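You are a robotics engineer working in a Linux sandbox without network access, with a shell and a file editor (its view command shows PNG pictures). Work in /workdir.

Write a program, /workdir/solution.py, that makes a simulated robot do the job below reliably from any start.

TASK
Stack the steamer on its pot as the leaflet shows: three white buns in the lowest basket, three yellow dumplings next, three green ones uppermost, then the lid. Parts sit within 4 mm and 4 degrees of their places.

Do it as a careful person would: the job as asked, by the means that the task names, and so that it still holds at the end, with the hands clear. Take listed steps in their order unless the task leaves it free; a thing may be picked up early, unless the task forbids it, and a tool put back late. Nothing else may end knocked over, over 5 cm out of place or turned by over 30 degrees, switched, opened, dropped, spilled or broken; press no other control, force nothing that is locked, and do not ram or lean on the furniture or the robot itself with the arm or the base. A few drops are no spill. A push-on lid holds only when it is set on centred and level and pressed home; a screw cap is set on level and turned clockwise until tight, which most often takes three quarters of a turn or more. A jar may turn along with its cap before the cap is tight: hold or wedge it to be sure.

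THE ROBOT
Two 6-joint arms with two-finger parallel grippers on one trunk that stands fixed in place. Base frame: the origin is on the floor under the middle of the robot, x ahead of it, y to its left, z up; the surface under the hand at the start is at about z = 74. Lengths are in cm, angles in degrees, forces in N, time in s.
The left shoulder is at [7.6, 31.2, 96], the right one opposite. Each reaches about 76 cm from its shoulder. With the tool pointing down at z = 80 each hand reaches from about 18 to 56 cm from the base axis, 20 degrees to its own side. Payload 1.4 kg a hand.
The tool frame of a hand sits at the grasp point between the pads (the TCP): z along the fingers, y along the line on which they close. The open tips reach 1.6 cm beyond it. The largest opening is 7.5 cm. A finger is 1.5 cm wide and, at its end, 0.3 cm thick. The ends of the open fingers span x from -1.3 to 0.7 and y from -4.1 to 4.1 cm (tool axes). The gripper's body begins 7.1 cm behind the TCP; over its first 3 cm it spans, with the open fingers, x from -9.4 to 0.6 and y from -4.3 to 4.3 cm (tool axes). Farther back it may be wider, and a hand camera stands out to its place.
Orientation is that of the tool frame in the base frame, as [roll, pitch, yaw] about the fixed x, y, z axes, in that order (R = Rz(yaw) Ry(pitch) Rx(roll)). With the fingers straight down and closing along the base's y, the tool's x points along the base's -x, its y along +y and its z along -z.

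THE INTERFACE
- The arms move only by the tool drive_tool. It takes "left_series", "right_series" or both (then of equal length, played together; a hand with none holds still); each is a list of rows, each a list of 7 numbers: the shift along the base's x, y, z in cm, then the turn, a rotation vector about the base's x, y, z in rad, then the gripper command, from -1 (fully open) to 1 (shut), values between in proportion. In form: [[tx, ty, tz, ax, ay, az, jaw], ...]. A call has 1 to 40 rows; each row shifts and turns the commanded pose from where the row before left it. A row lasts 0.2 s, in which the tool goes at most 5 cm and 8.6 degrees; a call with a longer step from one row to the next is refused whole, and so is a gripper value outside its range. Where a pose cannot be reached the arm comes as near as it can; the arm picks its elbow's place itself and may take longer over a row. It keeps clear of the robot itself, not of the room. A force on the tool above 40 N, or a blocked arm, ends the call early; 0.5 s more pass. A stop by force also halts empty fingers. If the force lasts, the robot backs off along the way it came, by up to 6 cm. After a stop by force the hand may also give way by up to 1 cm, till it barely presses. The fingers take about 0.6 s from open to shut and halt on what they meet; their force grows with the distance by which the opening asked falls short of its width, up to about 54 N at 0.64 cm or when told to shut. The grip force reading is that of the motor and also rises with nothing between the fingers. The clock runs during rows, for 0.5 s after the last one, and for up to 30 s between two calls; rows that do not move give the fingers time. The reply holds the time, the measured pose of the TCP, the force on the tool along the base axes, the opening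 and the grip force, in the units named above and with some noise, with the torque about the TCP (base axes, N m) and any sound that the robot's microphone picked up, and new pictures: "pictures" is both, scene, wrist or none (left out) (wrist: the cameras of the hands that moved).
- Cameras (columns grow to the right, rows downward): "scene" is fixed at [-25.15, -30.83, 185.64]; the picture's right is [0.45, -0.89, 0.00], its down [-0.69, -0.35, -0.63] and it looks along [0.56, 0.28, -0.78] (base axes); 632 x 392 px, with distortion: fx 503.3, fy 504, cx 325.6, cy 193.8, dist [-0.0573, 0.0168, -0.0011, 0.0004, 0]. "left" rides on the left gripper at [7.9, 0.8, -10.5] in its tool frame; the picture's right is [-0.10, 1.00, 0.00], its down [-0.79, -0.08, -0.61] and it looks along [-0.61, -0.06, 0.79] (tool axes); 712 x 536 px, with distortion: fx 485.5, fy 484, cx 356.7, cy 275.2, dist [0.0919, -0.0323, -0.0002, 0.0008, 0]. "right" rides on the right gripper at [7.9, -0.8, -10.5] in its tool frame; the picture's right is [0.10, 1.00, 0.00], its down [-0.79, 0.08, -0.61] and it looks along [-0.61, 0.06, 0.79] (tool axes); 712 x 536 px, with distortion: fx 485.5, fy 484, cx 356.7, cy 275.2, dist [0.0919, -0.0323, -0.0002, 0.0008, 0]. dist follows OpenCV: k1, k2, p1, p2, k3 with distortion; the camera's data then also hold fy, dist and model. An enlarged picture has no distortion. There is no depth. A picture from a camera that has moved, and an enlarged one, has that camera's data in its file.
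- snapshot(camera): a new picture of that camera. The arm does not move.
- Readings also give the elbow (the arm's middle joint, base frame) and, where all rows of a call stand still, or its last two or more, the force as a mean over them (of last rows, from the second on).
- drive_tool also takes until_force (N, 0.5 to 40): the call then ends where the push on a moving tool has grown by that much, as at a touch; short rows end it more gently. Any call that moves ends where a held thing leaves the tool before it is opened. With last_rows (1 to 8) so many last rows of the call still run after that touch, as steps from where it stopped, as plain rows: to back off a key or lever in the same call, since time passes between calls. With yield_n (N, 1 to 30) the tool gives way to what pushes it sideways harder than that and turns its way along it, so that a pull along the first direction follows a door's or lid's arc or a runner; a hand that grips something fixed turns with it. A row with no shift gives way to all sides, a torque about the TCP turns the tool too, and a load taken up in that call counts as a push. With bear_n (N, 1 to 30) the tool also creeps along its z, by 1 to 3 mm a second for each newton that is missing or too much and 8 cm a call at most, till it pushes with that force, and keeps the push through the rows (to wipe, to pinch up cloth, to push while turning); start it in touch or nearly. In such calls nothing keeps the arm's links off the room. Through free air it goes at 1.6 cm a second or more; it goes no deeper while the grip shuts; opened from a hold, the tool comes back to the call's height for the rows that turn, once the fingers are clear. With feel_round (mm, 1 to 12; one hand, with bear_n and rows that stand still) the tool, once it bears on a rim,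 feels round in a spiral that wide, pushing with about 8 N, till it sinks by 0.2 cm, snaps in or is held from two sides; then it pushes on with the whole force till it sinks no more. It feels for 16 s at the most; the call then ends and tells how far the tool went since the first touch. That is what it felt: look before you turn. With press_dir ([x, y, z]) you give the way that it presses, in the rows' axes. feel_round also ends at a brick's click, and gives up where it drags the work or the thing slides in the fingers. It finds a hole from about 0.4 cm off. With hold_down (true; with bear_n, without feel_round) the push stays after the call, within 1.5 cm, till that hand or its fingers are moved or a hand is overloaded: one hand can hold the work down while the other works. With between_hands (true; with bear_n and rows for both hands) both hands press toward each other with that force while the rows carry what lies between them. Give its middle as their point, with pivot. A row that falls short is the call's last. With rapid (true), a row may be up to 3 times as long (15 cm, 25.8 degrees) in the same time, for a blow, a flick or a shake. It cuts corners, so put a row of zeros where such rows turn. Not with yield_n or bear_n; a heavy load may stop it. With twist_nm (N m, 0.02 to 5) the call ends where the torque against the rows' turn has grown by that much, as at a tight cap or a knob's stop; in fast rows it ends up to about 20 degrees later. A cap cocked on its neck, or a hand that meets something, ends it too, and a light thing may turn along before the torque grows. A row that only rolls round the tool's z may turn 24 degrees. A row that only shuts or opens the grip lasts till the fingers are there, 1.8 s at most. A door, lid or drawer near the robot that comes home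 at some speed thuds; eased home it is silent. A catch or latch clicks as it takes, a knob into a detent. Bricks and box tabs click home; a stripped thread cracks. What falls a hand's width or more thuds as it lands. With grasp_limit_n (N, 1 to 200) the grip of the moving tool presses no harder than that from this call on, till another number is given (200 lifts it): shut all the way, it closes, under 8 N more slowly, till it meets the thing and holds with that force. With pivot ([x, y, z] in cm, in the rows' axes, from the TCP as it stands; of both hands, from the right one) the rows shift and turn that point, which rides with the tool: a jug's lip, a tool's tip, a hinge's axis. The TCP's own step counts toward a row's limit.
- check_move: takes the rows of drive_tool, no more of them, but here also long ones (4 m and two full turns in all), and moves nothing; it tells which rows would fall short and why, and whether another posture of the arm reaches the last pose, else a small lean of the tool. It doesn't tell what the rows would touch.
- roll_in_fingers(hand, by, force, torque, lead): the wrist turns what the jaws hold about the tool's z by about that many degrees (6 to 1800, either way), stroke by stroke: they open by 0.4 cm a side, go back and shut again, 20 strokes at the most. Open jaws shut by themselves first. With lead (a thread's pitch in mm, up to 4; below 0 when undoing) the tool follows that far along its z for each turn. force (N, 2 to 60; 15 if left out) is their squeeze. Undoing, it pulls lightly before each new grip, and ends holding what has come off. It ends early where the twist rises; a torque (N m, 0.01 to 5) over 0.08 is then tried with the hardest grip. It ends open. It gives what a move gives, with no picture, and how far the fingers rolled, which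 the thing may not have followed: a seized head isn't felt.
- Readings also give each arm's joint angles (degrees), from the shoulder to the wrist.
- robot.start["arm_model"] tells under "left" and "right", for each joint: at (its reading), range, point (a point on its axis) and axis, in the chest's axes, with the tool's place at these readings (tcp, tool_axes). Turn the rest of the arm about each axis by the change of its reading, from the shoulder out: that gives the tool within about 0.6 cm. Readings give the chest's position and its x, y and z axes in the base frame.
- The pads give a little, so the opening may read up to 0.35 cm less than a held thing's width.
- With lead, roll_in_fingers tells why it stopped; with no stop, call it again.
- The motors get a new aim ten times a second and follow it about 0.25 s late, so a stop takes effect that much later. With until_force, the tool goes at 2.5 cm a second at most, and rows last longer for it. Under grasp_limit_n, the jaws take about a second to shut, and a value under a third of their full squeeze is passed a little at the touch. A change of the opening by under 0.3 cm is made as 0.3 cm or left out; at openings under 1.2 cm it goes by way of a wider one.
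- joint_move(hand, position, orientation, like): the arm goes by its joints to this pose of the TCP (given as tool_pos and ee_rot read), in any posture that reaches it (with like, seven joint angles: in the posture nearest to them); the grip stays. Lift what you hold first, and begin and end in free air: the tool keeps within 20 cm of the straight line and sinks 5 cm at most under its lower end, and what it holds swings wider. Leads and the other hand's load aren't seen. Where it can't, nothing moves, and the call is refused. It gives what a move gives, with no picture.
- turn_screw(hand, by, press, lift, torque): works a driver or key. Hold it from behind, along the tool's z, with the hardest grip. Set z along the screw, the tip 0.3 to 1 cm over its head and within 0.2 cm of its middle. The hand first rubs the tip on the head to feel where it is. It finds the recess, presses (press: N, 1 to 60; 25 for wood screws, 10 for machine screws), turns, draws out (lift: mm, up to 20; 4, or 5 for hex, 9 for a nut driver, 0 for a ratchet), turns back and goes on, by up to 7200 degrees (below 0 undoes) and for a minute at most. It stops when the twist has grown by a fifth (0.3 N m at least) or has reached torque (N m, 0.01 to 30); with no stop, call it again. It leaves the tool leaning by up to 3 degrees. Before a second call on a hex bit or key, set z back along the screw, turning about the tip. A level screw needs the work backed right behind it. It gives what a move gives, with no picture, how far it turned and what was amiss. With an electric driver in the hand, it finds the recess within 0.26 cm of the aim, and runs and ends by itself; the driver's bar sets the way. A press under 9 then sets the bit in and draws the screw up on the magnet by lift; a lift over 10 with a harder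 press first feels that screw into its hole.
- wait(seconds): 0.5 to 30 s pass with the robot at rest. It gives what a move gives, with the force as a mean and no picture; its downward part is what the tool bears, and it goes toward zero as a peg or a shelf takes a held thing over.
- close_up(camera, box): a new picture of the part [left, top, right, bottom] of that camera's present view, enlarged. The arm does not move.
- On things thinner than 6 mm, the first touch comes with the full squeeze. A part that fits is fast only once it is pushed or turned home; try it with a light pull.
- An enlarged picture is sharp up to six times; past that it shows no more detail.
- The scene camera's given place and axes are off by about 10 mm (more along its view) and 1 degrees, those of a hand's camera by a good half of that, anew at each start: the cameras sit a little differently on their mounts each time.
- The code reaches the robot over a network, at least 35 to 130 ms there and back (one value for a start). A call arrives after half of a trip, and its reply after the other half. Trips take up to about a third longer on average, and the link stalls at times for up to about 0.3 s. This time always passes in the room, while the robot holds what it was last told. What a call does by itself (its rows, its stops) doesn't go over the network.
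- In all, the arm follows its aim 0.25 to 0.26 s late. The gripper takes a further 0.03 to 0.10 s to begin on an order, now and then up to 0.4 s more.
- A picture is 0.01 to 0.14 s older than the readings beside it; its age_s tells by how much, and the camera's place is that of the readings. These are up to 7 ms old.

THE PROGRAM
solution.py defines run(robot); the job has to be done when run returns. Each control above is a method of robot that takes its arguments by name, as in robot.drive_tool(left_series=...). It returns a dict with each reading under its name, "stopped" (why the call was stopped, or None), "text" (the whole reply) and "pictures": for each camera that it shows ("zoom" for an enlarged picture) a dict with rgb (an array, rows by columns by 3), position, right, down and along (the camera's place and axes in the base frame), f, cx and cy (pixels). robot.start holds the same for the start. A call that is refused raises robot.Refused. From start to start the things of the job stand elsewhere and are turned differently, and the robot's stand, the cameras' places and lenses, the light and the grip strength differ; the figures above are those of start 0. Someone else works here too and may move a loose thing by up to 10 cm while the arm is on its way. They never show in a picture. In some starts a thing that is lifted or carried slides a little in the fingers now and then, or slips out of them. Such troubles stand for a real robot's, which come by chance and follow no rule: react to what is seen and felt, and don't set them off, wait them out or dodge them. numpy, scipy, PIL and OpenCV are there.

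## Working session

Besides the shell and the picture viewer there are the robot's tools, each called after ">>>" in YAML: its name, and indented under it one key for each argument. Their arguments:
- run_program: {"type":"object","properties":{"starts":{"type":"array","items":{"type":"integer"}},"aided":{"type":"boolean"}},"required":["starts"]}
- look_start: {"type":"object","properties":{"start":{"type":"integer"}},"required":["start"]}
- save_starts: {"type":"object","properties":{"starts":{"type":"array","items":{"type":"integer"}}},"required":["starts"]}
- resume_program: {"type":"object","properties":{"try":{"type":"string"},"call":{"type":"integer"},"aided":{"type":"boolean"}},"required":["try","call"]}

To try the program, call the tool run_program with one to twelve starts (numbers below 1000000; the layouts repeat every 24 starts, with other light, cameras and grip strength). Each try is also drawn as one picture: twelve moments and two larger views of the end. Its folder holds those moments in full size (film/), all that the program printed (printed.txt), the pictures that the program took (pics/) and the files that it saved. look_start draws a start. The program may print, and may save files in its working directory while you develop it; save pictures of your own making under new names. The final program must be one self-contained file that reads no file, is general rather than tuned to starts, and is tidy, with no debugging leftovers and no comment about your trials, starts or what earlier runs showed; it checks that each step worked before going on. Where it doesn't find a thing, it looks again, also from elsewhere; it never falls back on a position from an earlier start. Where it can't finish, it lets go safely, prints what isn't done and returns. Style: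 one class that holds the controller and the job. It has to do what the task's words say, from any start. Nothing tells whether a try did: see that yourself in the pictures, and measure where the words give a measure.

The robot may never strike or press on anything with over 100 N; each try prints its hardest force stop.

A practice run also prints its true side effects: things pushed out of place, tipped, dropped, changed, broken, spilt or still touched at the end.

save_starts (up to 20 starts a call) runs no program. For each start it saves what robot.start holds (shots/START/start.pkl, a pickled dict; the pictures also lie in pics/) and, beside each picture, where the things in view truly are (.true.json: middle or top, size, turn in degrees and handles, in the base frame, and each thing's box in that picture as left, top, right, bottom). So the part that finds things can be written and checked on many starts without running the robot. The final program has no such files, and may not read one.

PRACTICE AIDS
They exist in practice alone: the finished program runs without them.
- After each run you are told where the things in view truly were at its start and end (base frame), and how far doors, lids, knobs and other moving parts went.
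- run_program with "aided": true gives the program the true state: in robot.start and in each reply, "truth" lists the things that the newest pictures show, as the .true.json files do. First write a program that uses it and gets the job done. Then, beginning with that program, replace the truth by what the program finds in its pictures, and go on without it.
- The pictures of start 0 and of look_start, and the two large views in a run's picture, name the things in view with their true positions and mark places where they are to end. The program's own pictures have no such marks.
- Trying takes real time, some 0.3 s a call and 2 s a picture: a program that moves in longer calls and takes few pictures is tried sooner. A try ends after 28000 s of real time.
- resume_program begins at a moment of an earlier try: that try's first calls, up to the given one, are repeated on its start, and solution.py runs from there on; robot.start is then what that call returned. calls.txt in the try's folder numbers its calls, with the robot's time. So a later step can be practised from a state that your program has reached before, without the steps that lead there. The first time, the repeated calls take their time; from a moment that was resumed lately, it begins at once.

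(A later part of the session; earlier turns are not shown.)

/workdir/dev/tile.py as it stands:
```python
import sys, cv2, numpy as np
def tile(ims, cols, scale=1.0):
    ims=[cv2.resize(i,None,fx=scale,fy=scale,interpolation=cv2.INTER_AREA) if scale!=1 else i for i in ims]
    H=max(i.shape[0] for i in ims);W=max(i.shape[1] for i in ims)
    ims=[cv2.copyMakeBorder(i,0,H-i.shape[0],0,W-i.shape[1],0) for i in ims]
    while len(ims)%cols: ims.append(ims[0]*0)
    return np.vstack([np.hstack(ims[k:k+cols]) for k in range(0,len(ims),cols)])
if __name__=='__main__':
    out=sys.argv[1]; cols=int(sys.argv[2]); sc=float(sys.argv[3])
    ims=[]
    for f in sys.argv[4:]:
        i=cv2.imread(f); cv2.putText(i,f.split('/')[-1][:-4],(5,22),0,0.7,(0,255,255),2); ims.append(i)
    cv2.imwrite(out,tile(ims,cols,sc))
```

```bash
cd /workdir; cat src/c_find.py; cat src/d_plan.py
```

```text
    # ------------------------------------------------------------ finding things
    def find_board(self, views):
        """The board is the dark rectangle of its size."""
        x, y = (np.arange(*span, 0.5) for span in WORK_AREA)
        places = np.stack([*grid(x, y), np.full(x.size * y.size, BOARD_TOP)], 1)
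        dark, shown = np.zeros((2, len(places)))
        for view in views:
            points = apply(inv(view.pose), places)
            pixels = project(view, points)
            clear = (lookup(view.clear, pixels) > 0) & (points[:, 2] > 10) & (points[:, 2] < 60)
            dark += clear & lookup(view.tints["dark"] & ~view.tints["yellow"], pixels)
            shown += clear
        darkness = np.where(shown > 0, dark / np.maximum(shown, 1), 0.3).reshape(x.size, y.size)
        best = -np.inf
        offsets = np.stack(np.meshgrid(*[np.arange(-24, 24.1, 0.5)] * 2, indexing="ij"), -1)
        for angle in np.arange(0, 180, 1.5):
            beyond = (abs(offsets @ spin(2, angle)[:2, :2]) - BOARD_SIZE / 2).max(2)
            inside, around = (beyond < 0) & (beyond > -3), (beyond > 0) & (beyond < 2)
            fit = cv2.filter2D(darkness, -1, inside / inside.sum() - around / around.sum()).ravel()
            if fit.max() > best:
                best, self.board = fit.max(), frame(places[fit.argmax()], angle * UP)

    def beyond_board(self, points):
        return (abs(apply(inv(self.board), points)[..., :2]) - BOARD_SIZE / 2).max(-1)

    def free_places(self, kind, centre=None, reach=np.inf):
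        """Places where a part could stand: on the table, the board or the slats of an open basket."""
        x, y = grid(*(np.arange(*span, 0.35) for span in WORK_AREA))
        places = np.c_[x, y, np.full(len(x), TABLE)]
        if centre is not None:
            places = places[norm(places[:, :2] - centre[:2], axis=1) < reach]
        if kind in LAYERS:
            places[self.beyond_board(places) < 0, 2] = BOARD_TOP
        radius = SHAPES[kind].radius
        free = np.ones(len(places), bool)
        for thing in sorted(self.things, key=lambda t: self.place(t)[2]):
            apart = norm(places[:, :2] - self.place(thing)[:2], axis=1)
            free &= apart > 0.85 * (radius + SHAPES[thing.kind].radius)
            if kind in LAYERS and thing.kind == "basket":
                within = apart < WALL - 0.85 * radius
                places[within, 2] = self.place(thing)[2] + FLOOR
                free |= within
        return places[free]

    def search(self, kind, views, places):
        """How well a part at each of these places fits the views, by its colour and its outline."""
        shape = SHAPES[kind]
        spots = np.vstack([radius * level(np.arange(0, 360, 60.0)) + height * UP for radius, height in shape.spots])
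        tinted, tint_count, edges, edge_count = np.zeros((4, len(places)))
        in_range = []
        for view in views:
            points = apply(inv(view.pose), places[:, None] + spots)
            pixels = project(view, points)
            clear = (lookup(view.clear, pixels) > 0) & (points[..., 2] > 8) & (points[..., 2] < 55)
            tinted += (clear & lookup(view.tints[shape.tint], pixels)).sum(1)
            tint_count += clear.sum(1)
            in_range.append(clear.sum(1) >= 3)
        colour = tinted / np.maximum(tint_count, 6)
        cells = np.round(places / (6, 6, 0.5)) @ (1e6, 1e3, 1)
        for cell in np.unique(cells[colour > 0.4]):
            members = np.flatnonzero((cells == cell) & (colour > 0.4))
            for view, near in zip(views, in_range):
                some = members[near[members]]
                if len(some):
                    poses = inv(view.pose) @ frame(places[some])
                    points, tangents = self.visible(view, kind, inv(view.pose) @ frame(places[some].mean(0)))
                    every = 1 if kind in LAYERS else 3
                    total, shown = edge_score(view, view.coarse, poses, points[::every], tangents[::every])
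                    edges[some] += total
                    edge_count[some] += shown
        return edges / (edge_count + 8) * np.minimum(0.4 + 0.8 * colour, 1)

    def discover(self, kind, views, count, centre=None, reach=np.inf):
        """Add up to count parts of a kind that the views show, and return them."""
        places = self.free_places(kind, centre, reach)
        scores = self.search(kind, views, places)
        found = []
        for _ in range(count + 3):
            if len(found) == count or scores.max(initial=0) < 0.5:
                break
            place = places[scores.argmax()]
            before = self.state.copy(), self.covariance.copy()
            thing = self.add(kind, place)
            votes = []
            for view in views:
                self.enter(view)
                votes.append(self.match(view, thing))
            print("discover", kind, place, round(scores.max(), 2), votes.count(True), votes.count(False))  # DEV
            good = votes.count(True) > votes.count(False)
            if good:
                found.append(thing)
            else:
                self.things.remove(thing)
                self.state, self.covariance = before
            scores[norm(places - place, axis=1) < (1.7 * SHAPES[kind].radius if good else 1.2)] = 0
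        return found

    def read_slats(self, view, basket):
        """Add what a view shows of the way in which a basket's slats run."""
        x, y = np.meshgrid(*[np.arange(-6.3, 6.31, 0.1)] * 2)
        points = np.c_[x.ravel(), y.ravel(), np.full(x.size, FLOOR)]
        pose = self.pose(basket)
        pixels = project(view, apply(inv(view.pose) @ pose, points))
        shown = self.unhidden(view, apply(pose, points)) & (lookup(view.clear, pixels) > 0)
        shown = cv2.erode((shown.reshape(x.shape) & (np.hypot(x, y) < 6.3)).astype(np.uint8), np.ones((7, 7)))
        floor = cv2.remap(view.soft.mean(2), pixels.reshape(*x.shape, 2).astype(np.float32), None, cv2.INTER_LINEAR)
        dy, dx = np.gradient(cv2.GaussianBlur(floor, (0, 0), 1.2))
        if shown.sum() > 600:
            basket.slats -= ((dx + 1j * dy) ** 2 * shown).sum()

    def slat_bearing(self, basket):
        return bearing(self.pose(basket)[:3, :3] @ level(np.degrees(np.angle(basket.slats)) / 2))

    def read_handles(self, views, pot):
        """The bearing of the pot's handles, taken so that the pot's back is away from the robot."""
        shares = np.linspace(0.1, 0.9, 4)[:, None, None]
        wire = (HANDLE[:-1] + shares * np.diff(HANDLE, axis=0)).reshape(-1, 2)
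        wire = np.c_[np.vstack([wire, -wire]), np.full(2 * len(wire), HANDLE_HEIGHT)]
        tangents = np.tile(unit(np.pad(np.diff(HANDLE, axis=0), ((0, 0), (0, 1)))), (8, 1))
        angles = bearing(self.place(pot)) + np.arange(0, 180, 1.0)
        scores = np.zeros(len(angles))
        for view in views:
            self.enter(view)
            if self.match(view, pot):
                for i, angle in enumerate(angles):
                    pose = inv(self.camera(view.hand)) @ frame(self.place(pot), angle * UP)
                    eye = inv(pose)[:3, 3]
                    keep = ~blocks("pot", wire, eye)
                    for side in (-1, 1):
                        edge = wire + side * HANDLE_WIRE * unit(np.cross(tangents, eye - wire))
                        scores[i] += edge_score(view, view.fine, pose[None], edge[keep], tangents[keep])[0][0]
        near = (scores.argmax() + np.arange(-3, 4)) % len(angles)
        weights = scores[near] - scores[near].min() + 1e-9
        return angles[scores.argmax()] + weights @ np.arange(-3, 4) / weights.sum()

    # ------------------------------------------------------------ planning
    def solve(self, hand, poses):
        """The joint readings at which the tool truly has these poses, and the room to the limits."""
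        aim = poses
        for _ in range(4):
            joints, room = inverse(hand, aim)
            aim = poses @ inv(self.tool(hand, joints=joints)) @ forward(hand, joints)
        return joints, room

    def reach(self, hand, pose):
        joints, room = self.solve(hand, pose)
        if room < -0.25:
            raise Setback(f"the {hand} hand does not reach {pose[:3, 3].round(1)}")
        return joints

    def arm_balls(self, hand, joints):
        """Balls that cover an arm with its fingers and its load."""
        centres, radii = self.bulk(hand, joints)
        points = [(x, y, z) for x, z in ((0, 0), (-1, -3), (-1, -6), (-4, -5)) for y in (-3, 0, 3)]
        load = self.arms[hand].load
        if load:
            points = np.vstack([points, apply(self.own_pose(load), surface(load.kind)[::2])])
        return np.vstack([centres, apply(self.tool(hand, joints=joints), points)]), np.r_[radii, [1.8] * len(points)]

    def clearance(self, hand, joints, opening, skip=None, load=None, other=()):
        """For each row of joints, the least gap between the arm and the room.

        skip is a thing to leave out, load one that rides in the hand, other rows of the other arm's joints.
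        """
        points = np.vstack([finger(side, opening) for side in (-1, 1)])
        if load:
            points = np.vstack([points, apply(self.own_pose(load), surface(load.kind))])
        centres, radii = self.bulk(hand, joints)
        radii = np.r_[np.zeros(len(points)), radii + 0.2]
        points = np.concatenate([apply(self.tool(hand, joints=joints), points), centres], 1)
        height = points[..., 2]
        gaps = np.minimum(height - TABLE, np.maximum(points[..., 0] - TRUNK_FRONT, height - TRUNK_TOP))
        if self.board is not None:
            gaps = np.minimum(gaps, np.maximum(self.beyond_board(points), height - BOARD_TOP))
        if self.leaflet is not None:
            local = apply(inv(self.leaflet), points)
            before = local[..., 1] + LEAFLET_LEAN * local[..., 2]
            gaps = np.minimum(gaps, np.max([before, height - LEAFLET_TOP, abs(local[..., 0]) - 32], 0))
        for thing in self.things:
            if thing is not skip and not thing.hand:
                near = abs(points - self.place(thing)).max(-1) < SHAPES[thing.kind].radius + 9
                gaps[near] = np.minimum(gaps[near], distance(thing.kind, apply(inv(self.pose(thing)), points[near])))
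        balls = [self.arm_balls(OTHER[hand], row) for row in other]
        if self.pot:
            wire = np.c_[np.vstack([HANDLE, -HANDLE]), np.full(2 * len(HANDLE), HANDLE_HEIGHT)]
            balls.append((apply(frame(self.place(self.pot), self.handles * UP), wire), np.full(len(wire), 0.8)))
        for centres, sizes in balls:
            near = np.all((points > centres.min(0) - 12) & (points < centres.max(0) + 12), -1)
            gaps[near] = np.minimum(gaps[near], (cdist(points[near], centres) - sizes).min(1))
        return (gaps - radii).min(1)

    def rate(self, hand, poses, opening, lift, skip=None):
        """How good tool poses are to come down to from lift above: by their gaps and by the arm's room."""
        merit = np.full(len(poses), -np.inf)
        some = np.flatnonzero(inverse(hand, poses)[1] > -4)
        if len(some):
            joints, room = self.solve(hand, frame(np.outer((0, 0.3, 1), lift * UP))[:, None] @ poses[some])
            room = room.min(0)
            for rows in np.array_split(np.flatnonzero(room > 0), len(some) // 400 + 1):
                if len(rows):
                    gap = np.min([self.clearance(hand, stage[rows], opening, skip) for stage in joints], 0)
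                    gap = np.where(gap > 0.1, np.minimum(gap, 0.7 + 0.3 * np.minimum(gap, 1.5)), 4 * gap - 0.3)
                    merit[some[rows]] = gap + 0.25 * np.minimum(room[rows], 1.2)
        return merit

    def plan_round(self, hand, thing, slot):
        """The best hold of a dumpling or the lid. It keeps its tilt, but may be turned on the way."""
        headings, tilts = np.arange(0, 360, 6.0), np.arange(16, 62, 2.0)
        grips = grip_pose(thing.kind, *grid(headings, tilts))
        narrow = GRIP_WIDTHS[thing.kind] + RELEASE
        put = self.rate(hand, self.slot_pose(slot) @ grips, narrow, slot.lift, thing).reshape(len(headings), -1)
        plans = []
        for opening, bonus in ((min(narrow + 1.8, FULL_OPENING), 0.2), (narrow + 0.2, 0)):
            pick = self.rate(hand, self.pose(thing) @ grips, opening, self.lift_for(thing), thing)
            pick = pick.reshape(put.shape) + bonus
            merit = np.minimum(pick.max(0), put.max(0)) + 0.2 * (pick.max(0) + put.max(0)) - 0.004 * tilts
            j = merit.argmax()
            grip = grip_pose(thing.kind, headings[pick[:, j].argmax()], tilts[j])
            plans.append(Record(hand=hand, merit=merit[j], opening=opening, grip=grip, tipping=np.eye(4),
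                                end=self.slot_pose(slot) @ grip_pose(thing.kind, headings[put[:, j].argmax()], tilts[j])))
        return max(plans, key=lambda plan: plan.merit)

    def plan_basket(self, hand, thing, slot):
        """The best hold of a basket's wall, from which its slats can be turned along the pot's handles.

        A far basket is pinched with the hand leaning toward the robot, which tips it up into the hold.
        """
        heading, tilt, side = grid(np.arange(0, 360, 6.0), np.arange(12, 62, 4.0), (-1, 1))
        grips = grip_pose("basket", heading, tilt, side)
        slats = np.degrees(np.angle(thing.slats)) / 2
        ends = self.slot_pose(slot) @ spin(2, -slats) @ grips
        fits = self.rate(hand, ends, GRIP_WIDTHS["basket"] + RELEASE, slot.lift, thing).reshape(60, -1)
        rows = np.arange(60)
        choices = np.array([fits[(rows + k) % 60] - 0.06 * abs(wrap(k, 30)) - 0.5 * (k % 30 > 0) for k in rows])
        put, turns = choices.max(0).ravel(), 6.0 * choices.argmax(0).ravel()
        plans = []
        for lean in (0, 8, 16, 24, 32, 40):
            pivot = frame(grips[:, :3, 3])
            tipping = pivot @ frame(turn=-lean * side[:, None] * level(heading)) @ inv(pivot)
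            pick = np.full(len(put), -np.inf)
            some = np.isfinite(put)
            pick[some] = self.rate(hand, self.pose(thing) @ (tipping @ grips)[some], 4.0, self.lift_for(thing))
            merit = np.minimum(pick, put) + 0.2 * (pick + put) - 0.025 * lean - 0.004 * tilt
            i = merit.argmax()
            plans.append(Record(hand=hand, merit=merit[i], opening=4.0, grip=tipping[i] @ grips[i], tipping=tipping[i],
                                end=self.slot_pose(slot) @ spin(2, turns[i] - slats) @ grips[i]))
            if merit[i] > 1.2:
                break
        return max(plans, key=lambda plan: plan.merit)

    def plan(self, thing, slot):
        planner = self.plan_basket if thing.kind == "basket" else self.plan_round
        return max((planner(hand, thing, slot) for hand in HANDS), key=lambda p: p.merit + 0.1 * SIDE[p.hand])

    def plan_turn(self, thing, slot):
        """How to turn the held thing on its slot: (angle, merit)."""
        turns = np.arange(0, 360, 3.0)
        cost = 0
        if thing.kind == "basket":
            cost = 0.01 * abs(wrap(turns, 180)) + 0.8 * (abs(wrap(turns, 180)) > 1)
            turns = turns - np.degrees(np.angle(thing.slats)) / 2
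        poses = self.slot_pose(slot) @ spin(2, turns) @ inv(self.own_pose(thing))
        merit = self.rate(thing.hand, poses, self.posture[thing.hand].opening + RELEASE, slot.lift) - cost
        return turns[merit.argmax()], merit.max()

    def route(self, hand, goal):
        """Joint waypoints to a goal: straight if that is clear, else over the lowest clear arc."""
        start = self.posture[hand].joints

        def gaps(rows):
            return self.clearance(hand, rows, self.posture[hand].opening, load=self.arms[hand].load,
                                  other=[self.posture[OTHER[hand]].joints])

        def raised(joints, height, back):
            pose = forward(hand, joints)
            place = pose[:3, 3] - back * level(joints[0]) + max(height - pose[2, 3], 0) * UP
            poses = frame(place, -np.outer(np.arange(0, 42, 3), level(joints[0] + 90))) @ frame(-pose[:3, 3]) @ pose
            options, room = inverse(hand, poses)
            return options[np.argmax(room > 0.2)] if (room > 0.2).any() else joints

        ends, at_ends = forward(hand, np.array([start, goal]))[:, :3, 3], gaps(np.array([start, goal]))
        arcs = sorted(((rise, *backs) for rise in (-9, 0, 2, 4, 7, 11, 16, 22) for backs in
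                       ((0, 0), (0, 7), (7, 0), (7, 7), (14, 14))), key=lambda arc: arc[0] + 0.4 * sum(arc[1:]))
        best = (-np.inf, None)
        for rise, first, last in arcs:
            height = ends[:, 2].max() + rise if rise >= 0 else 0
            path = np.array([start, raised(start, height, first), raised(goal, height, last), goal])
            rows = np.vstack([np.linspace(a, b, int(abs(b - a).max() / 1.5) + 2) for a, b in zip(path, path[1:])])
            away = norm(forward(hand, rows)[:, None, :3, 3] - ends, axis=2)
            wanted = np.minimum((at_ends - 0.25 + 0.2 * away).min(1), 2.0)
            spare = (gaps(rows) - wanted).min()
            if spare >= 0:
                return path[1:]
            best = max(best, (spare, path[1:]), key=lambda pair: pair[0])
        if best[0] < -1.2:
            raise Setback(f"no clear way for the {hand} hand")
        return best[1]

    def viewpoint(self, hand, target, busy=(), unlike=()):
        """Joints from which a hand's camera has a good view of a place, clear of the other arm's poses."""
        heading, slant, span = grid(bearing(target - shoulder(hand)) + np.arange(-72, 73, 8.0),
                                    np.arange(30, 76, 5.0), (25, 29, 33, 38, 44, 50))
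        lens = target - span[:, None] * (np.cos(np.radians(slant))[:, None] * level(heading)
                                         - np.sin(np.radians(slant))[:, None] * UP)
        poses = tool_pose(lens, heading, 90 - slant - VIEW_LEAD) @ frame(-self.mount(hand)[:3, 3])
        joints, room = self.solve(hand, poses)
        merit = np.minimum(slant, 58) / 10 - abs(span - 28) / 8 - abs(joints[:, 4:]).sum(1) / 200
        for used in unlike:
            merit -= 3 * (norm(lens - used, axis=1) < 10)
        some = np.flatnonzero((room > 0.3) & (poses[:, 2, 3] > TABLE + 12))
        if len(some):
            other = [self.posture[OTHER[hand]].joints, *busy]
            merit = merit[some] + 2 * np.minimum(self.clearance(hand, joints[some], FULL_OPENING, other=other) - 4.5, 0)
            for row in busy or other:
                centres, radii = self.arm_balls(OTHER[hand], row)
                for spot in target + 6 * level(np.arange(0, 360, 45.0)):
                    rays = unit(lens[some] - spot)
                    along = np.maximum(rays @ (centres - spot).T, 0)
                    hit = (norm(centres - spot, axis=1) ** 2 - along ** 2 < radii ** 2).any(1)
                    merit -= 0.3 * hit / max(len(busy), 1)
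            if merit.max() > -3:
                return joints[some[merit.argmax()]]
        raise Setback(f"the {hand} camera has no view of {target.round(1)}")
```

```bash
cd /workdir; cat src/e_move.py; cat src/f_job.py
```

```text
    # ------------------------------------------------------------ moving
    def take_in(self, reply, hand=None, path=()):
        """Note a reply's readings. The slack in a joint's gear follows the way that it last went."""
        posture = {}
        for name in HANDS:
            joints, slack = self.read_joints(reply, name), self.posture[name].slack
            stops = [self.posture[name].joints, *(path[:-1] if name == hand else ()), joints]
            for change in np.diff(stops, axis=0):
                slack = np.clip(slack - change / BACKLASH, -1, 1)
            posture[name] = Record(joints=joints, slack=slack, opening=reply[name + "_gripper_width"])
        self.assume(posture)

    def play(self, hand, rows, path=(), **options):
        """Send rows to a hand. Whatever ends them early is a setback."""
        arm = self.arms[hand]
        for first in range(0, len(rows), 40):
            series = [[*row[:3], *np.radians(row[3:]).tolist(), arm.jaw] for row in rows[first:first + 40].tolist()]
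            reply = self.robot.drive_tool(**{hand + "_series": series}, **options)
            self.take_in(reply, hand, path)
            if arm.load and self.posture[hand].opening < 0.5 * arm.width:
                arm.astray = bool(reply["stopped"])
                raise Setback(f"the {arm.load.kind} slipped out of the {hand} hand")
            if reply["stopped"] or "short by" in reply["text"]:
                arm.astray = True
                raise Setback(f"the {hand} arm stopped short: {reply['stopped'] or reply['text']}")

    def drive(self, hand, path, pace, lead=1.0):
        """Follow joint waypoints at pace (cm a row). Each joint's aim leads it by its friction."""
        arm = self.arms[hand]
        start = joints = self.posture[hand].joints
        ahead, aims = arm.aim - joints, [arm.aim]
        for goal in path:
            if abs(goal - joints).max() < 0.02:
                continue
            way = np.sign(goal - joints) * (abs(goal - joints) > 0.03)
            needed = lead * self.friction(hand, goal, way)
            needed = np.where(abs(goal - joints) < 1, np.maximum(needed, way * ahead), needed)
            ahead = np.where(way == 0, 0.5 * ahead, way * np.minimum(needed, 3.5))
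            aims += self.subdivide(hand, aims[-1], joints + ahead, 4.5, False)
            aims += self.subdivide(hand, aims[-1], goal + ahead, pace, True)
            start, joints = joints, goal
        if len(aims) == 1:
            return
        poses = forward(hand, np.array(aims + aims[-1:]))
        before, arm.aim = self.posture[hand].joints, aims[-1]
        self.play(hand, step(poses[:-1], poses[1:]), path)
        now = self.posture[hand].joints
        moved = (way * (now - (start if len(path) > 1 else before)) > 0.25) & (way != 0)
        ratio = np.clip(way * (arm.aim - now) / self.friction(hand, now, way), 0.5, 1.6)
        arm.friction[(way > 0).astype(int), np.arange(6)] *= np.where(moved, ratio, 1) ** 0.35

    def friction(self, hand, joints, way):
        return self.arms[hand].friction[(way > 0).astype(int), np.arange(6)]

    @staticmethod
    def subdivide(hand, start, end, pace, ease):
        """Aims from start to end, one a row."""
        shares = np.linspace(0, 1, 41)
        poses = forward(hand, start + shares[:, None] * (end - start))
        steps = step(poses[:-1], poses[1:])
        rows = np.r_[0, np.cumsum(np.maximum(norm(steps[:, :3], axis=1), norm(steps[:, 3:], axis=1) / 1.8))] / pace
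        times = np.linspace(0, 1, int(rows[-1] * (1.5 if ease else 1)) + 2)[1:]
        if ease:
            times = times ** 2 * (3 - 2 * times)
        return [start + share * (end - start) for share in np.interp(times * rows[-1], rows, shares)]

    def travel(self, hand, joints):
        self.drive(hand, self.route(hand, joints), 2.5 if self.arms[hand].load else 4.0, lead=0.7)

    def slide(self, hand, pose, pace=0.8):
        self.drive(hand, [self.reach(hand, pose)], pace, lead=0.85)

    def settle(self, hand, goal, tolerance, point=(0, 0, 0), tries=7):
        """Trim a point of the tool onto its goal. Shoulder and elbow move in jerks, so they are used last."""
        for _ in range(tries):
            joints = self.posture[hand].joints
            poses = self.tool(hand, joints=joints + 0.1 * np.eye(7, 6, -1)) @ frame(point)
            error = step(poses[0], goal @ frame(point)) / tolerance
            if abs(error).max() < 1:
                return True
            for used in ((1, 0, 0, 1, 1, 1), (1, 1, 0, 1, 1, 1), (1, 1, 1, 1, 1, 1)):
                slopes = step(poses[0], poses[1:]).T / 0.1 / np.array(tolerance)[:, None] * used
                change = np.linalg.solve(slopes.T @ slopes + 0.05 * np.eye(6), slopes.T @ error)
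                if abs(error - slopes @ change).max() < 0.7:
                    break
            change[abs(slopes * change).max(0) < 0.25] = 0
            self.drive(hand, [joints + change], 0.6, lead=0.85)
        return False

    def open(self, hand, opening):
        self.arms[hand].jaw = max(1 - 2 * opening / FULL_OPENING, -1.0)
        self.arms[hand].load = None
        self.play(hand, np.zeros((3, 6)))

    def close(self, hand, force):
        """Shut the fingers with a limited force, and return the width at which they halt."""
        self.arms[hand].jaw = 1.0
        for _ in range(6):
            before = self.posture[hand].opening
            self.play(hand, np.zeros((3, 6)), grasp_limit_n=force)
            if before - self.posture[hand].opening < 0.04:
                break
        return self.posture[hand].opening

    def look(self, hand):
        self.take_in(self.robot.wait(seconds=0.5))
        view = self.study(self.develop(hand, self.robot.snapshot(camera=hand)["pictures"][hand]))
        for thing in view.seen:
            if thing.kind == "basket" and not any(slot.below.thing is thing and slot.thing for slot in self.slots):
                self.read_slats(view, thing)
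        return view

    # ------------------------------------------------------------ the job
    def survey(self):
        """Look over the table from both sides, learn the arms' errors and find all parts."""
        views = []
        for hand in HANDS:
            self.drive(hand, [inverse(hand, tool_pose(*PARKED[hand]))[0]], 4.0)
        for hand in HANDS:
            for pose in SURVEY[hand]:
                self.drive(hand, [inverse(hand, tool_pose(*pose))[0]], 4.0)
                views.append(self.look(hand))
            self.drive(hand, [inverse(hand, tool_pose(*PARKED[hand]))[0]], 4.0)
        now = self.posture
        for hand in HANDS:
            self.learn_fingertips([view for view in views if view.hand == hand])
        self.rough_in(views)
        self.covariance *= 3
        for hand in HANDS:
            self.learn_fingertips([view for view in views if view.hand == hand])
        for view in views:
            self.enter(view)
        self.find_board(views)
        for kind, count in PARTS.items():
            self.discover(kind, views, count)
        for view in views:
            for thing in self.study(view).seen:
                if thing.kind == "basket":
                    self.read_slats(view, thing)
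        self.assume(now)
        self.find_pot(views)
        self.leaflet = frame(self.place(self.pot), self.handles * UP) @ frame((0, -LEAFLET_BEHIND, 0))

    def find_pot(self, views):
        if not self.of_kind("pot"):
            views = self.seek("pot")
        self.pot, now = self.of_kind("pot")[0], self.posture
        self.handles = self.read_handles(views, self.pot)
        self.assume(now)

    def of_kind(self, kind):
        return [thing for thing in self.things if thing.kind == kind]

    def seek(self, kind, centre=None):
        """Look for a missing part: round the place where it was, then all over the table."""
        targets = [(centre, 14)] * 3 if centre is not None else []
        targets += [(np.array([x, y, TABLE]), np.inf) for x, y in SEARCH_PLACES]
        views, lenses = [], []
        for target, reach in targets:
            hand = min(HANDS, key=lambda name: norm(target - shoulder(name)) + 8 * sum(v.hand == name for v in views[-1:]))
            try:
                self.travel(hand, self.viewpoint(hand, target, unlike=lenses))
            except Setback as setback:
                print(setback)
                continue
            views.append(self.look(hand))
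            lenses.append(views[-1].pose[:3, 3])
            if len(views) < 2:
                continue
            now = self.posture
            found = self.discover(kind, views, PARTS[kind] - len(self.of_kind(kind)), target, reach)
            for view in views * (kind == "basket"):
                for thing in set(map(id, found)) and found:
                    self.enter(view)
                    self.read_slats(view, thing)
            self.assume(now)
            if found:
                return views
        raise Setback(f"a {kind} is not to be found")

    def lay_out(self):
        """The leaflet's steps, each a list of slots to fill."""
        steps, below = [], Record(thing=self.pot)
        self.base = below
        for kind in LAYERS:
            below = Record(kind="basket", below=below, thing=None, offset=np.zeros(3), lift=FOOT + 2.0)
            steps += [[below], [Record(kind=kind, below=below, thing=None, offset=RING * level(angle), lift=5.8)
                                for angle in (-90, 30, 150)]]
        steps.append([Record(kind="lid", below=below, thing=None, offset=np.zeros(3), lift=FOOT + 2.0)])
        self.slots = sum(steps, [])
        return steps

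    def slot_pose(self, slot):
        """Where a slot's part belongs: on what lies below it, and as near the pot's axis as that lets it."""
        below = slot.below.thing
        to_axis = (self.place(self.pot) - self.place(below)) * (1, 1, 0)
        rise = FLOOR if slot.kind in LAYERS else SHAPES[below.kind].height - FOOT
        middle = self.place(below) + unit(to_axis) * min(0.6 * norm(to_axis), 0.12) + rise * UP
        return frame(middle, self.handles * UP) @ frame(slot.offset)

    def misfit(self, slot):
        """How far a slot's part is from its place: sideways, in height, in tilt and in the slats' turn."""
        pose = inv(self.slot_pose(slot)) @ self.pose(slot.thing)
        turn = wrap(self.slat_bearing(slot.thing) - self.handles, 180) if slot.kind == "basket" else 0
        return np.array([norm(pose[:2, 3]), abs(pose[2, 3]), np.degrees(np.arccos(min(pose[2, 2], 1))), abs(turn)])

    def is_filled(self, slot):
        limits = (0.3, 0.5, 12, 1) if slot.kind in LAYERS else (0.3, 0.25, 2.5, 3)
        return bool(slot.thing) and not slot.thing.hand and (self.misfit(slot) < limits).all()

    def lift_for(self, thing):
        """How far above its grip the hand must be to clear a thing, and the basket that it may lie in."""
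        within = any(norm(self.place(thing) - self.place(basket)) < WALL for basket in self.of_kind("basket"))
        return 5.8 if within and thing.kind in LAYERS else 3.5

    def lose(self, thing, reason):
        self.things.remove(thing)
        self.lost.append((thing.kind, self.place(thing)))
        for slot in self.slots:
            if slot.thing is thing:
                slot.thing = None
        raise Setback(reason)

    def confirm(self, hand, thing):
        """Look whether a thing is still where it was."""
        view = self.look(hand)
        if thing in view.missed:
            self.loosen(thing, (0.5, 0.5, 0.05, 0.5, 0.5))
            if thing not in self.study(view).seen:
                self.lose(thing, f"the {thing.kind} is no longer where it was")

    def inspect(self, thing, hands):
        """Measure how a thing lies in the hand, which may have changed on the way."""
        self.loosen(thing, (0.1, 0.1, 0.1, 1, 1))
        for hand in hands:
            view = self.look(hand)
            if thing in view.missed:
                self.loosen(thing, (0.7, 0.7, 0.7, 6, 6))
                self.study(view)

    def pick(self, thing, plan):
        hand, lift = plan.hand, self.lift_for(thing)

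        def goal(height):
            return frame(height * UP) @ self.pose(thing) @ plan.grip

        self.open(hand, plan.opening)
        self.travel(hand, self.reach(hand, goal(lift)))
        self.confirm(hand, thing)
        self.settle(hand, goal(lift), ROUGH, tries=3)
        self.arms[hand].retreat = lift
        self.slide(hand, goal(0.7))
        self.confirm(hand, thing)
        self.settle(hand, goal(0), GRASPING)
        stood = self.pose(thing)
        width = self.close(hand, GRIP_FORCES[thing.kind])
        print("closed", thing.kind, width, step(self.tool(hand), goal(0)).round(2))  # DEV
        if abs(width - GRIP_WIDTHS[thing.kind]) > 0.6:
            self.open(hand, plan.opening)
            self.loosen(thing, (0.5, 0.5, 0.05, 0.5, 0.5))
            raise Setback(f"the fingers missed the {thing.kind}")
        held = inv(self.tool(hand)) @ stood @ plan.tipping
        held[1, 3] -= (held @ inv(plan.tipping) @ plan.grip)[1, 3]
        self.reset(thing, held, (0.7, 0.7, 0.6, 5, 5) if thing.kind == "basket" else (0.12, 0.12, 0.1, 2, 2), hand)
        thing.slats *= 0.001
        self.arms[hand].load, self.arms[hand].width, self.arms[hand].source = thing, width, stood
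        self.slide(hand, frame(lift * UP) @ self.tool(hand))
        self.arms[hand].retreat = 0

    def put(self, thing, slot):
        hand = thing.hand
        both = (hand, OTHER[hand])

        def goal(height):
            return frame(height * UP) @ self.slot_pose(slot) @ spin(2, turn) @ inv(self.own_pose(thing))

        def settle(height, tolerance):
            self.settle(hand, goal(height), tolerance, self.own_pose(thing)[:3, 3])

        self.inspect(thing, both[:1])
        for hands in (both, both[1:], ()):
            turn, merit = self.plan_turn(thing, slot)
            if merit < -3:
                raise Setback(f"the {thing.kind} cannot be set down as it is held")
            self.travel(hand, self.reach(hand, goal(slot.lift)))
            self.inspect(thing, hands)
            if not hands or self.plan_turn(thing, slot)[1] > -3 and thing.kind != "basket":
                break
        settle(slot.lift, ROUGH)
        self.arms[hand].retreat = slot.lift
        if thing.kind in LAYERS:
            self.slide(hand, goal(0.9))
            self.inspect(thing, both[1:])
            settle(0.12, SETTING)
        else:
            for _ in range(4):
                settle(FOOT + 0.6, HOVERING)
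                self.inspect(thing, both[1:])
                settle(FOOT + 0.3, HOVERING)
                settle(FOOT - 0.35, HOVERING)
                self.slide(hand, goal(-0.2), 0.3)
                self.inspect(thing, both[1:])
                error = inv(self.slot_pose(slot)) @ self.pose(thing)
                print("seated?", step(np.eye(4), error).round(2))  # DEV
                if error[2, 3] < 0.3:
                    break
                self.slide(hand, goal(FOOT + 0.6))
        self.release(hand)
        slot.thing = thing

    def release(self, hand):
        """Let go of what a hand holds, which then rests where it is, and draw the hand away."""
        thing = self.arms[hand].load
        pose = self.pose(thing)
        self.reset(thing, frame(pose[:3, 3], bearing(pose[:3, 0]) * UP), (0.2, 0.2, 0.25, 2, 2))
        thing.slats *= 0.01
        self.open(hand, self.posture[hand].opening + RELEASE)
        self.withdraw(hand)

    def withdraw(self, hand):
        arm = self.arms[hand]
        if arm.retreat:
            self.slide(hand, frame(arm.retreat * UP) @ self.tool(hand))
            arm.retreat = 0

    def fill(self, slot):
        taken = [other.thing for other in self.slots if other.thing]
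        free = [slot.thing] if slot.thing else [t for t in self.of_kind(slot.kind) if t not in taken]
        if not free:
            self.seek(slot.kind)
            return
        for thing in sorted(free, key=lambda t: -self.place(t)[1]):
            plan = self.plan(thing, slot)
            print("plan", thing.kind, self.place(thing).round(1), plan.hand, round(plan.merit, 2), plan.opening,  # DEV
                  "tilt", np.degrees(np.arccos(-plan.end[2, 2])).round(), "lean", norm(step(np.eye(4), plan.tipping)[3:]).round(),  # DEV
                  "heads", bearing((self.pose(thing) @ plan.grip)[:3, 2]).round(), bearing(plan.end[:3, 2]).round())  # DEV
            if plan.merit > -0.5:
                break
        else:
            raise Setback(f"no hold was found for a {slot.kind}")
        hand, observer = plan.hand, OTHER[plan.hand]
        busy = [self.solve(hand, pose)[0] for pose in (self.pose(thing) @ plan.grip, plan.end,
                                                       frame(slot.lift * UP) @ plan.end)]
        target = self.place(slot.below.thing) + (7 if slot.kind not in LAYERS else 4) * UP
        self.travel(observer, self.viewpoint(observer, target, busy))
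        self.pick(thing, plan)
        slot.thing = None
        self.put(thing, slot)
        self.slide(hand, self.tool(hand) @ frame((0, 0, -4)), 2.0)
        self.look(observer)
        print("placed", slot.kind, self.misfit(slot).round(2))  # DEV

    def recover(self):
        for hand in HANDS:
            arm = self.arms[hand]
            if arm.load and self.posture[hand].opening < 0.5 * arm.width:
                self.things.remove(arm.load)
                self.lost.append((arm.load.kind, self.place(arm.load) * (1, 1, 0) + TABLE * UP))
                arm.load = None
            if arm.astray:
                raise RuntimeError("astray")
            self.withdraw(hand)
        while self.lost:
            self.seek(*self.lost.pop())

    def run(self):
        self.survey()
        for slots in self.lay_out():
            for _ in range(4 * len(slots)):
                unfilled = [slot for slot in slots if not self.is_filled(slot)]
                if not unfilled:
                    break
                try:
                    self.fill(unfilled[0])
                except Setback as setback:
                    print(setback)
                    self.recover()
            else:
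                return


def run(robot):
    Steamer(robot).run()
```

View /workdir/start0/pics/000_scene.png

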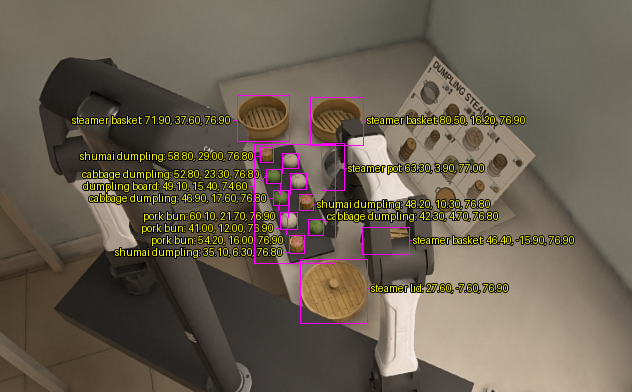

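```bash
cd /workdir; cat dev/t8.py; cat dev/off.py; ls runs; ls runs/009*; cat shots/0/pics/*scene.true.json | head -c 3500
```

```text
exec(open('off.py').read())
import common
for h in HANDS:
    for p in (PARKED[h],)+SURVEY[h]: print(h,p,*inverse(h,tool_pose(*p)))
def world(s):
    S=Steamer(Record(start=common.load(s))); T={}
    for c in ('scene','left','right'):
        for t in common.truth(s,c): T[t['name'],tuple(t['centre'])]=t
    for t in T.values():
        if t['name'] in KIND:
            k=KIND[t['name']]; th=S.add(k,[*t['centre'][:2],BOARD_TOP if k in LAYERS else TABLE]); th.slats=np.exp(2j*np.radians(t['yaw']))
        if 'board' in t['name']: S.board=frame([*t['centre'][:2],BOARD_TOP],t['yaw']*UP)
    if not S.of_kind('pot'): S.add('pot',[63.3,3.9,74])
    S.pot=S.of_kind('pot')[0]; S.handles=45.; S.leaflet=frame(S.place(S.pot),45*UP)@frame((0,-LEAFLET_BEHIND,0))
    return S
for s in map(int,sys.argv[1:]):
    S=world(s); print('start',s,len(S.things))
    for slots in S.lay_out():
        for slot in slots:
            taken=[o.thing for o in S.slots if o.thing]; free=sorted([t for t in S.of_kind(slot.kind) if t not in taken],key=lambda t:-S.place(t)[1])
            if not free: slot.thing=S.add(slot.kind,S.slot_pose(slot)[:3,3]); continue
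            thing=free[0]; t0=time.time(); plan=S.plan(thing,slot); h=plan.hand
            ps=np.array([S.pose(thing)@plan.grip,plan.end]); q,room=S.solve(h,ps)
            print('  %-6s'%thing.kind,S.place(thing)[:2].round(),h[0],'merit %.2f open %.1f'%(plan.merit,plan.opening),'tilt',np.degrees(np.arccos(-plan.end[2,2])).round(),'lean',norm(step(np.eye(4),plan.tipping)[3:]).round(),'heads',bearing(ps[:,:3,2]).round(),'room',room,'gap',S.clearance(h,q[:1],plan.opening,thing),S.clearance(h,q[1:],GRIP_WIDTHS[thing.kind]+RELEASE,thing),'%.1fs'%(time.time()-t0))
            S.reset(thing,S.slot_pose(slot),STANDING); slot.thing=thing
import sys, pickle, time, glob
src=''.join(open(f).read() for f in sorted(glob.glob('/workdir/src/[a-y]_*.py')))
exec(src)
from tile import tile
np.set_printoptions(precision=2,suppress=True,linewidth=190)
KIND={'steamer pot':'pot','steamer basket':'basket','steamer lid':'lid','pork bun':'bun','shumai dumpling':'shumai','cabbage dumpling':'green'}
def loadrun(run):
    d=pickle.load(open(f'/workdir/runs/{run}/log.pkl','rb'))
    S=Steamer(Record(start=d['start'])); V=[]
    for l in d['log']:
        if l['cam']=='zoom': continue
        po={}
        for h in HANDS:
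            q=S.read_joints(l['state'],h); po[h]=Record(joints=q,slack=np.clip((q-l['cmd'][h])/[.15,.5,.5,.5,.4,.4],-1,1),opening=l['state'][h+'_gripper_width'])
        S.posture=po; v=S.develop(l['cam'],l['pic']); v.rgb=l['pic']['rgb']; V.append(v)
    T={}
    for t in d['start']['truth']+sum([l['truth'] for l in d['log'] if l.get('truth')],[]):
        if t['name'] in KIND: T[t['name'],tuple(t['centre'])]=t
    return S,V,list(T.values())
def overlay(v):
    im=v.rgb[...,::-1].copy()
    cs,_=cv2.findContours(v.clear,cv2.RETR_LIST,cv2.CHAIN_APPROX_SIMPLE); cv2.drawContours(im,cs,-1,(255,128,0),1)
    for th,sup,odd,n,px,f in getattr(v,'log',[]):
        for u,k in zip(px,f): cv2.circle(im,tuple((u*16).astype(int).tolist()),14,(0,0,255) if k else (255,0,255),-1,cv2.LINE_AA,4)
        cv2.putText(im,'%s %.2f %.0f'%(th.kind[:2],sup,odd),tuple((px.mean(0)-(35,0)).astype(int).tolist()),0,.5,(255,0,0) if sup>.55 and odd<40 else (0,255,255),2)
    return im
def align(A,B):
    a,b=A.mean(0),B.mean(0); H=(A-a)[:,:2].T@(B-b)[:,:2]; th=np.degrees(np.arctan2(H[0,1]-H[1,0],H[0,0]+H[1,1]))
    return frame([b[0],b[1],0],[0,0,th])@frame([-a[0],-a[1],0])
003_start9
004_start9
005_start14
005_start3
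005_start9
006_start9
007_start9
008_start14
008_start3
009_start3
calls.txt
film
film.png
fr.pkl
pics
printed.txt
solution.py
{"time_s": 0.0, "things": [{"name": "steamer pot", "centre": [63.3, 3.9, 77.0], "size": [21.3, 16.6, 6.0], "yaw": -135.0, "tilt": 0, "foot_top_z": [74.0, 80.0], "box": [321, 143, 344, 190]}, {"name": "steamer basket", "centre": [71.9, 37.6, 76.9], "size": [15.8, 15.8, 5.8], "yaw": -135.0, "tilt": 0, "foot_top_z": [74.0, 79.8], "box": [237, 95, 289, 141]}, {"name": "pork bun", "centre": [60.1, 21.7, 76.9], "size": [4.6, 4.6, 3.4], "yaw": -96.0, "tilt": 0, "foot_top_z": [75.2, 78.6], "box": [282, 153, 298, 168]}, {"name": "pork bun", "centre": [41.0, 12.0, 76.9], "size": [4.6, 4.6, 3.4], "yaw": 104.0, "tilt": 0, "foot_top_z": [75.2, 78.6], "box": [280, 212, 297, 229]}, {"name": "pork bun", "centre": [54.2, 16.0, 76.9], "size": [4.6, 4.6, 3.4], "yaw": -16.0, "tilt": 0, "foot_top_z": [75.2, 78.6], "box": [290, 173, 306, 189]}, {"name": "steamer basket", "centre": [80.5, 16.2, 76.9], "size": [15.8, 15.8, 5.8], "yaw": -124.0, "tilt": 0, "foot_top_z": [74.0, 79.8], "box": [310, 97, 363, 145]}, {"name": "shumai dumpling", "centre": [35.1, 6.3, 76.8], "size": [3.7, 3.6, 3.2], "yaw": -176.0, "tilt": 0, "foot_top_z": [75.2, 78.4], "box": [289, 235, 304, 253]}, {"name": "shumai dumpling", "centre": [58.8, 29.0, 76.8], "size": [3.7, 3.6, 3.2], "yaw": -136.0, "tilt": 0, "foot_top_z": [75.2, 78.4], "box": [260, 147, 273, 162]}, {"name": "shumai dumpling", "centre": [48.2, 10.3, 76.8], "size": [3.7, 3.6, 3.2], "yaw": 64.0, "tilt": 0, "foot_top_z": [75.2, 78.4], "box": [299, 194, 313, 210]}, {"name": "steamer basket", "centre": [46.4, -15.9, 76.9], "size": [15.8, 15.8, 5.8], "yaw": -70.0, "tilt": 0, "foot_top_z": [74.0, 79.8], "box": [362, 227, 409, 254]}, {"name":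 "cabbage dumpling", "centre": [52.8, 23.3, 76.8], "size": [4.0, 4.0, 3.2], "yaw": -56.0, "tilt": 0, "foot_top_z": [75.2, 78.4], "box": [266, 169, 281, 183]}, {"name": "cabbage dumpling", "centre": [42.3, 4.7, 76.8], "size": [4.0, 4.0, 3.2], "yaw": 144.0, "tilt": 0, "foot_top_z": [75.2, 78.4], "box": [308, 219, 323, 235]}, {"name": "cabbage dumpling", "centre": [46.9, 17.6, 76.8], "size": [4.0, 4.0, 3.2], "yaw": 24.0, "tilt": 0, "foot_top_z": [75.2, 78.4], "box": [273, 190, 288, 205]}, {"name": "steamer lid", "centre": [27.6, -7.6, 76.9], "size": [15.8, 15.8, 5.9], "yaw": -133.0, "tilt": 0, "foot_top_z": [74.0, 79.9], "box": [300, 259, 367, 323]}, {"name": "dumpling board", "centre": [49.1, 15.4, 74.6], "size": [40.0, 12.0, 1.2], "yaw": -136.0, "tilt": 0, "foot_top_z": [74.0, 75.2], "box": [254, 144, 335, 263]}]}
```

```bash
cd /workdir; ls; ls runs/004_start9 runs/004_start9/pics | head -50; ls runs/007_start9/pics | head -40; ls dev; cat dev/base.py | head -120
```

```text
dev
pics
runs
shots
solution.py
src
start0
runs/004_start9:
calls.txt
film
film.png
log.pkl
pics
printed.txt
solution.py

runs/004_start9/pics:
000_left.json
000_left.png
000_right.json
000_right.png
000_scene.json
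000_scene.png
010_left.json
010_left.png
012_left.json
012_left.png
015_left.json
015_left.png
016_right.json
016_right.png
019_left.json
019_left.png
020_right.json
020_right.png
024_right.json
024_right.png
026_right.json
026_right.png
028_right.json
028_right.png
030_right.json
030_right.png
034_right.json
034_right.png
036_right.json
036_right.png
039_right.json
039_right.png
040_zoom.json
040_zoom.png
041_zoom.json
041_zoom.png
042_zoom.json
042_zoom.png
043_zoom.json
043_zoom.png
000_left.json
000_left.png
000_right.json
000_right.png
000_scene.json
000_scene.png
005_left.json
005_left.png
006_zoom.json
006_zoom.png
009_left.json
009_left.png
010_zoom.json
010_zoom.png
012_left.json
012_left.png
013_zoom.json
013_zoom.png
018_left.json
018_left.png
021_left.json
021_left.png
base.py
cal.pkl
cal.py
cal2.pkl
cal2.py
cal3.py
cal4.py
cal5.py
common.py
e1.py
e2.py
e3.py
e4.py
e5.py
e6.py
e7.py
kin.py
m0.png
m1.png
m2.png
m3.png
mont.py
off.py
supp.pkl
t.png
t1.py
t2.py
t3.py
t4.py
t5.py
t6.py
t7.py
t8.py
tile.py
views.pkl
import numpy as np, pickle, time
from scipy.spatial.transform import Rotation as Rot
np.set_printoptions(precision=2,suppress=True,linewidth=170)
def rv(v): return Rot.from_rotvec(v).as_matrix()
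def tf(R=np.eye(3),p=(0,0,0)):
    T=np.eye(4);T[:3,:3]=R;T[:3,3]=p;return T
def pose(p,head,tilt,roll=0):
    return tf(rv([0,0,np.radians(head)])@rv([0,-np.radians(tilt),0])@np.diag([-1.,1,-1])@rv([0,0,np.radians(roll)]),p)
def fk(h,q):
    q=np.radians(q)
    return tf(rv([0,0,q[0]]),[6,30 if h=='left' else -30,96])@tf(rv([0,q[1],0]),[2,0,0])@tf(rv([0,q[2],0]),[0,0,26.4])@tf(rv([0,q[3],0]),[-6,0,24.5])@tf(rv([q[4],0,0]),[0,0,7.41])@tf(rv([0,0,q[5]]))@tf(p=[4.4,0,16.62])
L1,L2=26.4,np.hypot(6,24.5); A2=np.arctan2(6,24.5)
def ik(hand,T):
    y0=30 if hand=='left' else -30
    R=T[:3,:3]; W=T[:3,3]-4.4*R[:,0]-16.62*R[:,2]
    q1=np.arctan2(W[1]-y0,W[0]-6)
    e=np.array([np.cos(q1),np.sin(q1),0]); n=np.array([-np.sin(q1),np.cos(q1),0])
    z=R[:,2]; a=np.arctan2(z@e,z[2]); q5=-np.arcsin(z@n)
    r=np.hypot(W[0]-6,W[1]-y0)-2-7.41*np.sin(a); h=W[2]-96-7.41*np.cos(a)
    d=np.hypot(r,h)
    c=np.clip((d*d-L1*L1-L2*L2)/(2*L1*L2),-1,1); b=np.arccos(c)
    q2=np.arctan2(r,h)-np.arctan2(L2*np.sin(b),L1+L2*np.cos(b)); q3=b+A2
    a=a%(2*np.pi); q4=a-q2-q3
    x0=e*np.cos(a)-np.array([0,0,1.])*np.sin(a)
    q6=np.arctan2(np.cross(x0,R[:,0])@z,x0@R[:,0])
    q=np.degrees([q1,q2,q3,q4,q5,q6])
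    return q if d<51.1 and abs(q[3])<83 and abs(q[4])<80 and abs(q[5])<113 and q[2]<165 and -80<q[1]<112 else None
def mount(h):
    s=1 if h=='left' else -1
    R=np.array([[-.1*s,1,0],[-.79,-.08*s,-.61],[-.61,-.06*s,.79]]).T
    U,_,V=np.linalg.svd(R); return tf(U@V,[7.9,.8*s,-10.45])
def dT(A,B): return np.r_[A[:3,3]-B[:3,3],np.degrees(Rot.from_matrix(A[:3,:3]@B[:3,:3].T).as_rotvec())]
class B:
    def __init__(s,robot):
        s.r=robot; s.last=robot.start; s.log=[]; s.jaw={'left':-1,'right':-1}; s.mv=[]
        s.cmd={h:s.q(h) for h in ('left','right')}
    def read(s,h):
        return tf(Rot.from_euler('xyz',s.last[h+'_ee_rot'],degrees=True).as_matrix(),s.last[h+'_tool_pos'])
    def q(s,h):
        q=np.array(s.last[h+'_joint angles'])[[0,1,3,4,5,6]]; q[4]-=90
        if h=='left': q*=[-1,1,1,1,-1,-1]
        return q
    def go(s,h,q,jaw=None,step=3.,turn=6.,still=1,tag='',**kw):
        if q.shape==(4,4): q=ik(h,q)
        if jaw is not None: s.jaw[h]=jaw
        q0=s.cmd[h]
        for n in range(1,40):
            P=[fk(h,q0+(q-q0)*i/n) for i in range(n+1)]
            D=np.array([dT(b,a) for a,b in zip(P,P[1:])])
            if np.linalg.norm(D[:,:3],axis=1).max()<step and np.linalg.norm(D[:,3:],axis=1).max()<turn: break
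        rows=[[*map(float,d[:3]),*map(float,np.radians(d[3:])),s.jaw[h]] for d in D]+[[0,0,0,0,0,0,s.jaw[h]]]*still
        r=s.r.drive_tool(**{h+'_series':rows},**kw); s.last={**s.last,**r}; s.cmd[h]=q.copy()
        M=s.read(h)
        s.mv.append(dict(h=h,q0=q0,q=q,state={k:v for k,v in r.items() if k not in('pictures','truth')},tag=tag))
        print(tag,h,'t',r['clock'],'q',q,'qerr',s.q(h)-q,'err',dT(M,fk(h,q))[:3],'F',r[h+'_wrist_force'],r['stopped'],'SHORT' if 'short by' in r['text'] else '')
        return r
    def shot(s,c,tag=''):
        r=s.r.snapshot(camera=c)
        s.log.append(dict(cam=c,tag=tag,pic=r['pictures'][c],state={k:v for k,v in s.last.items() if k not in('pictures','arm_model')},cmd=dict(s.cmd),truth=r.get('truth'),nmv=len(s.mv)))
        return r
    def save(s):
        pickle.dump(dict(log=s.log,start=s.r.start,mv=s.mv),open('log.pkl','wb'))
```

View /workdir/start0/pics/000_right.png

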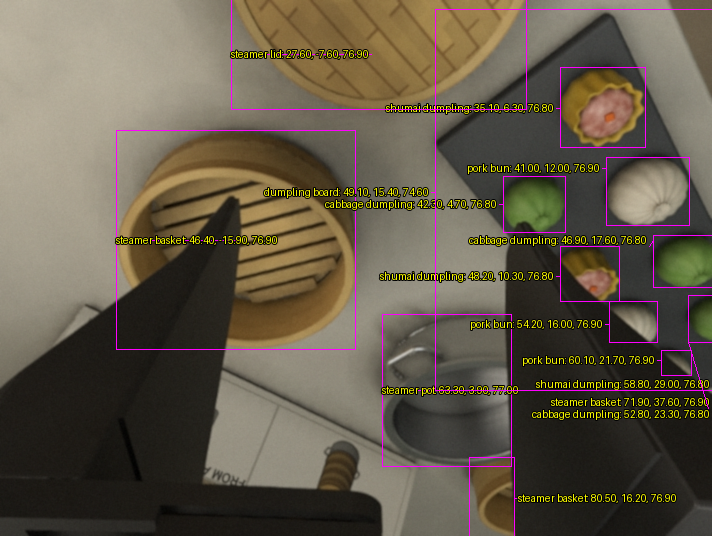

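```bash
cd /workdir; ls runs/003_start9/pics runs/008_start3/pics runs/009_start3/pics | grep png | tr '\n' ' '; python dev/tile.py dev/t.png 2 1 runs/004_start9/pics/04[0-3]_zoom.png
```

```text
000_left.png 000_right.png 000_scene.png 001_zoom.png 002_zoom.png 003_zoom.png 004_zoom.png 005_zoom.png 006_zoom.png 007_zoom.png 008_zoom.png 000_left.png 000_right.png 000_scene.png 000_left.png 000_right.png 000_scene.png 
```

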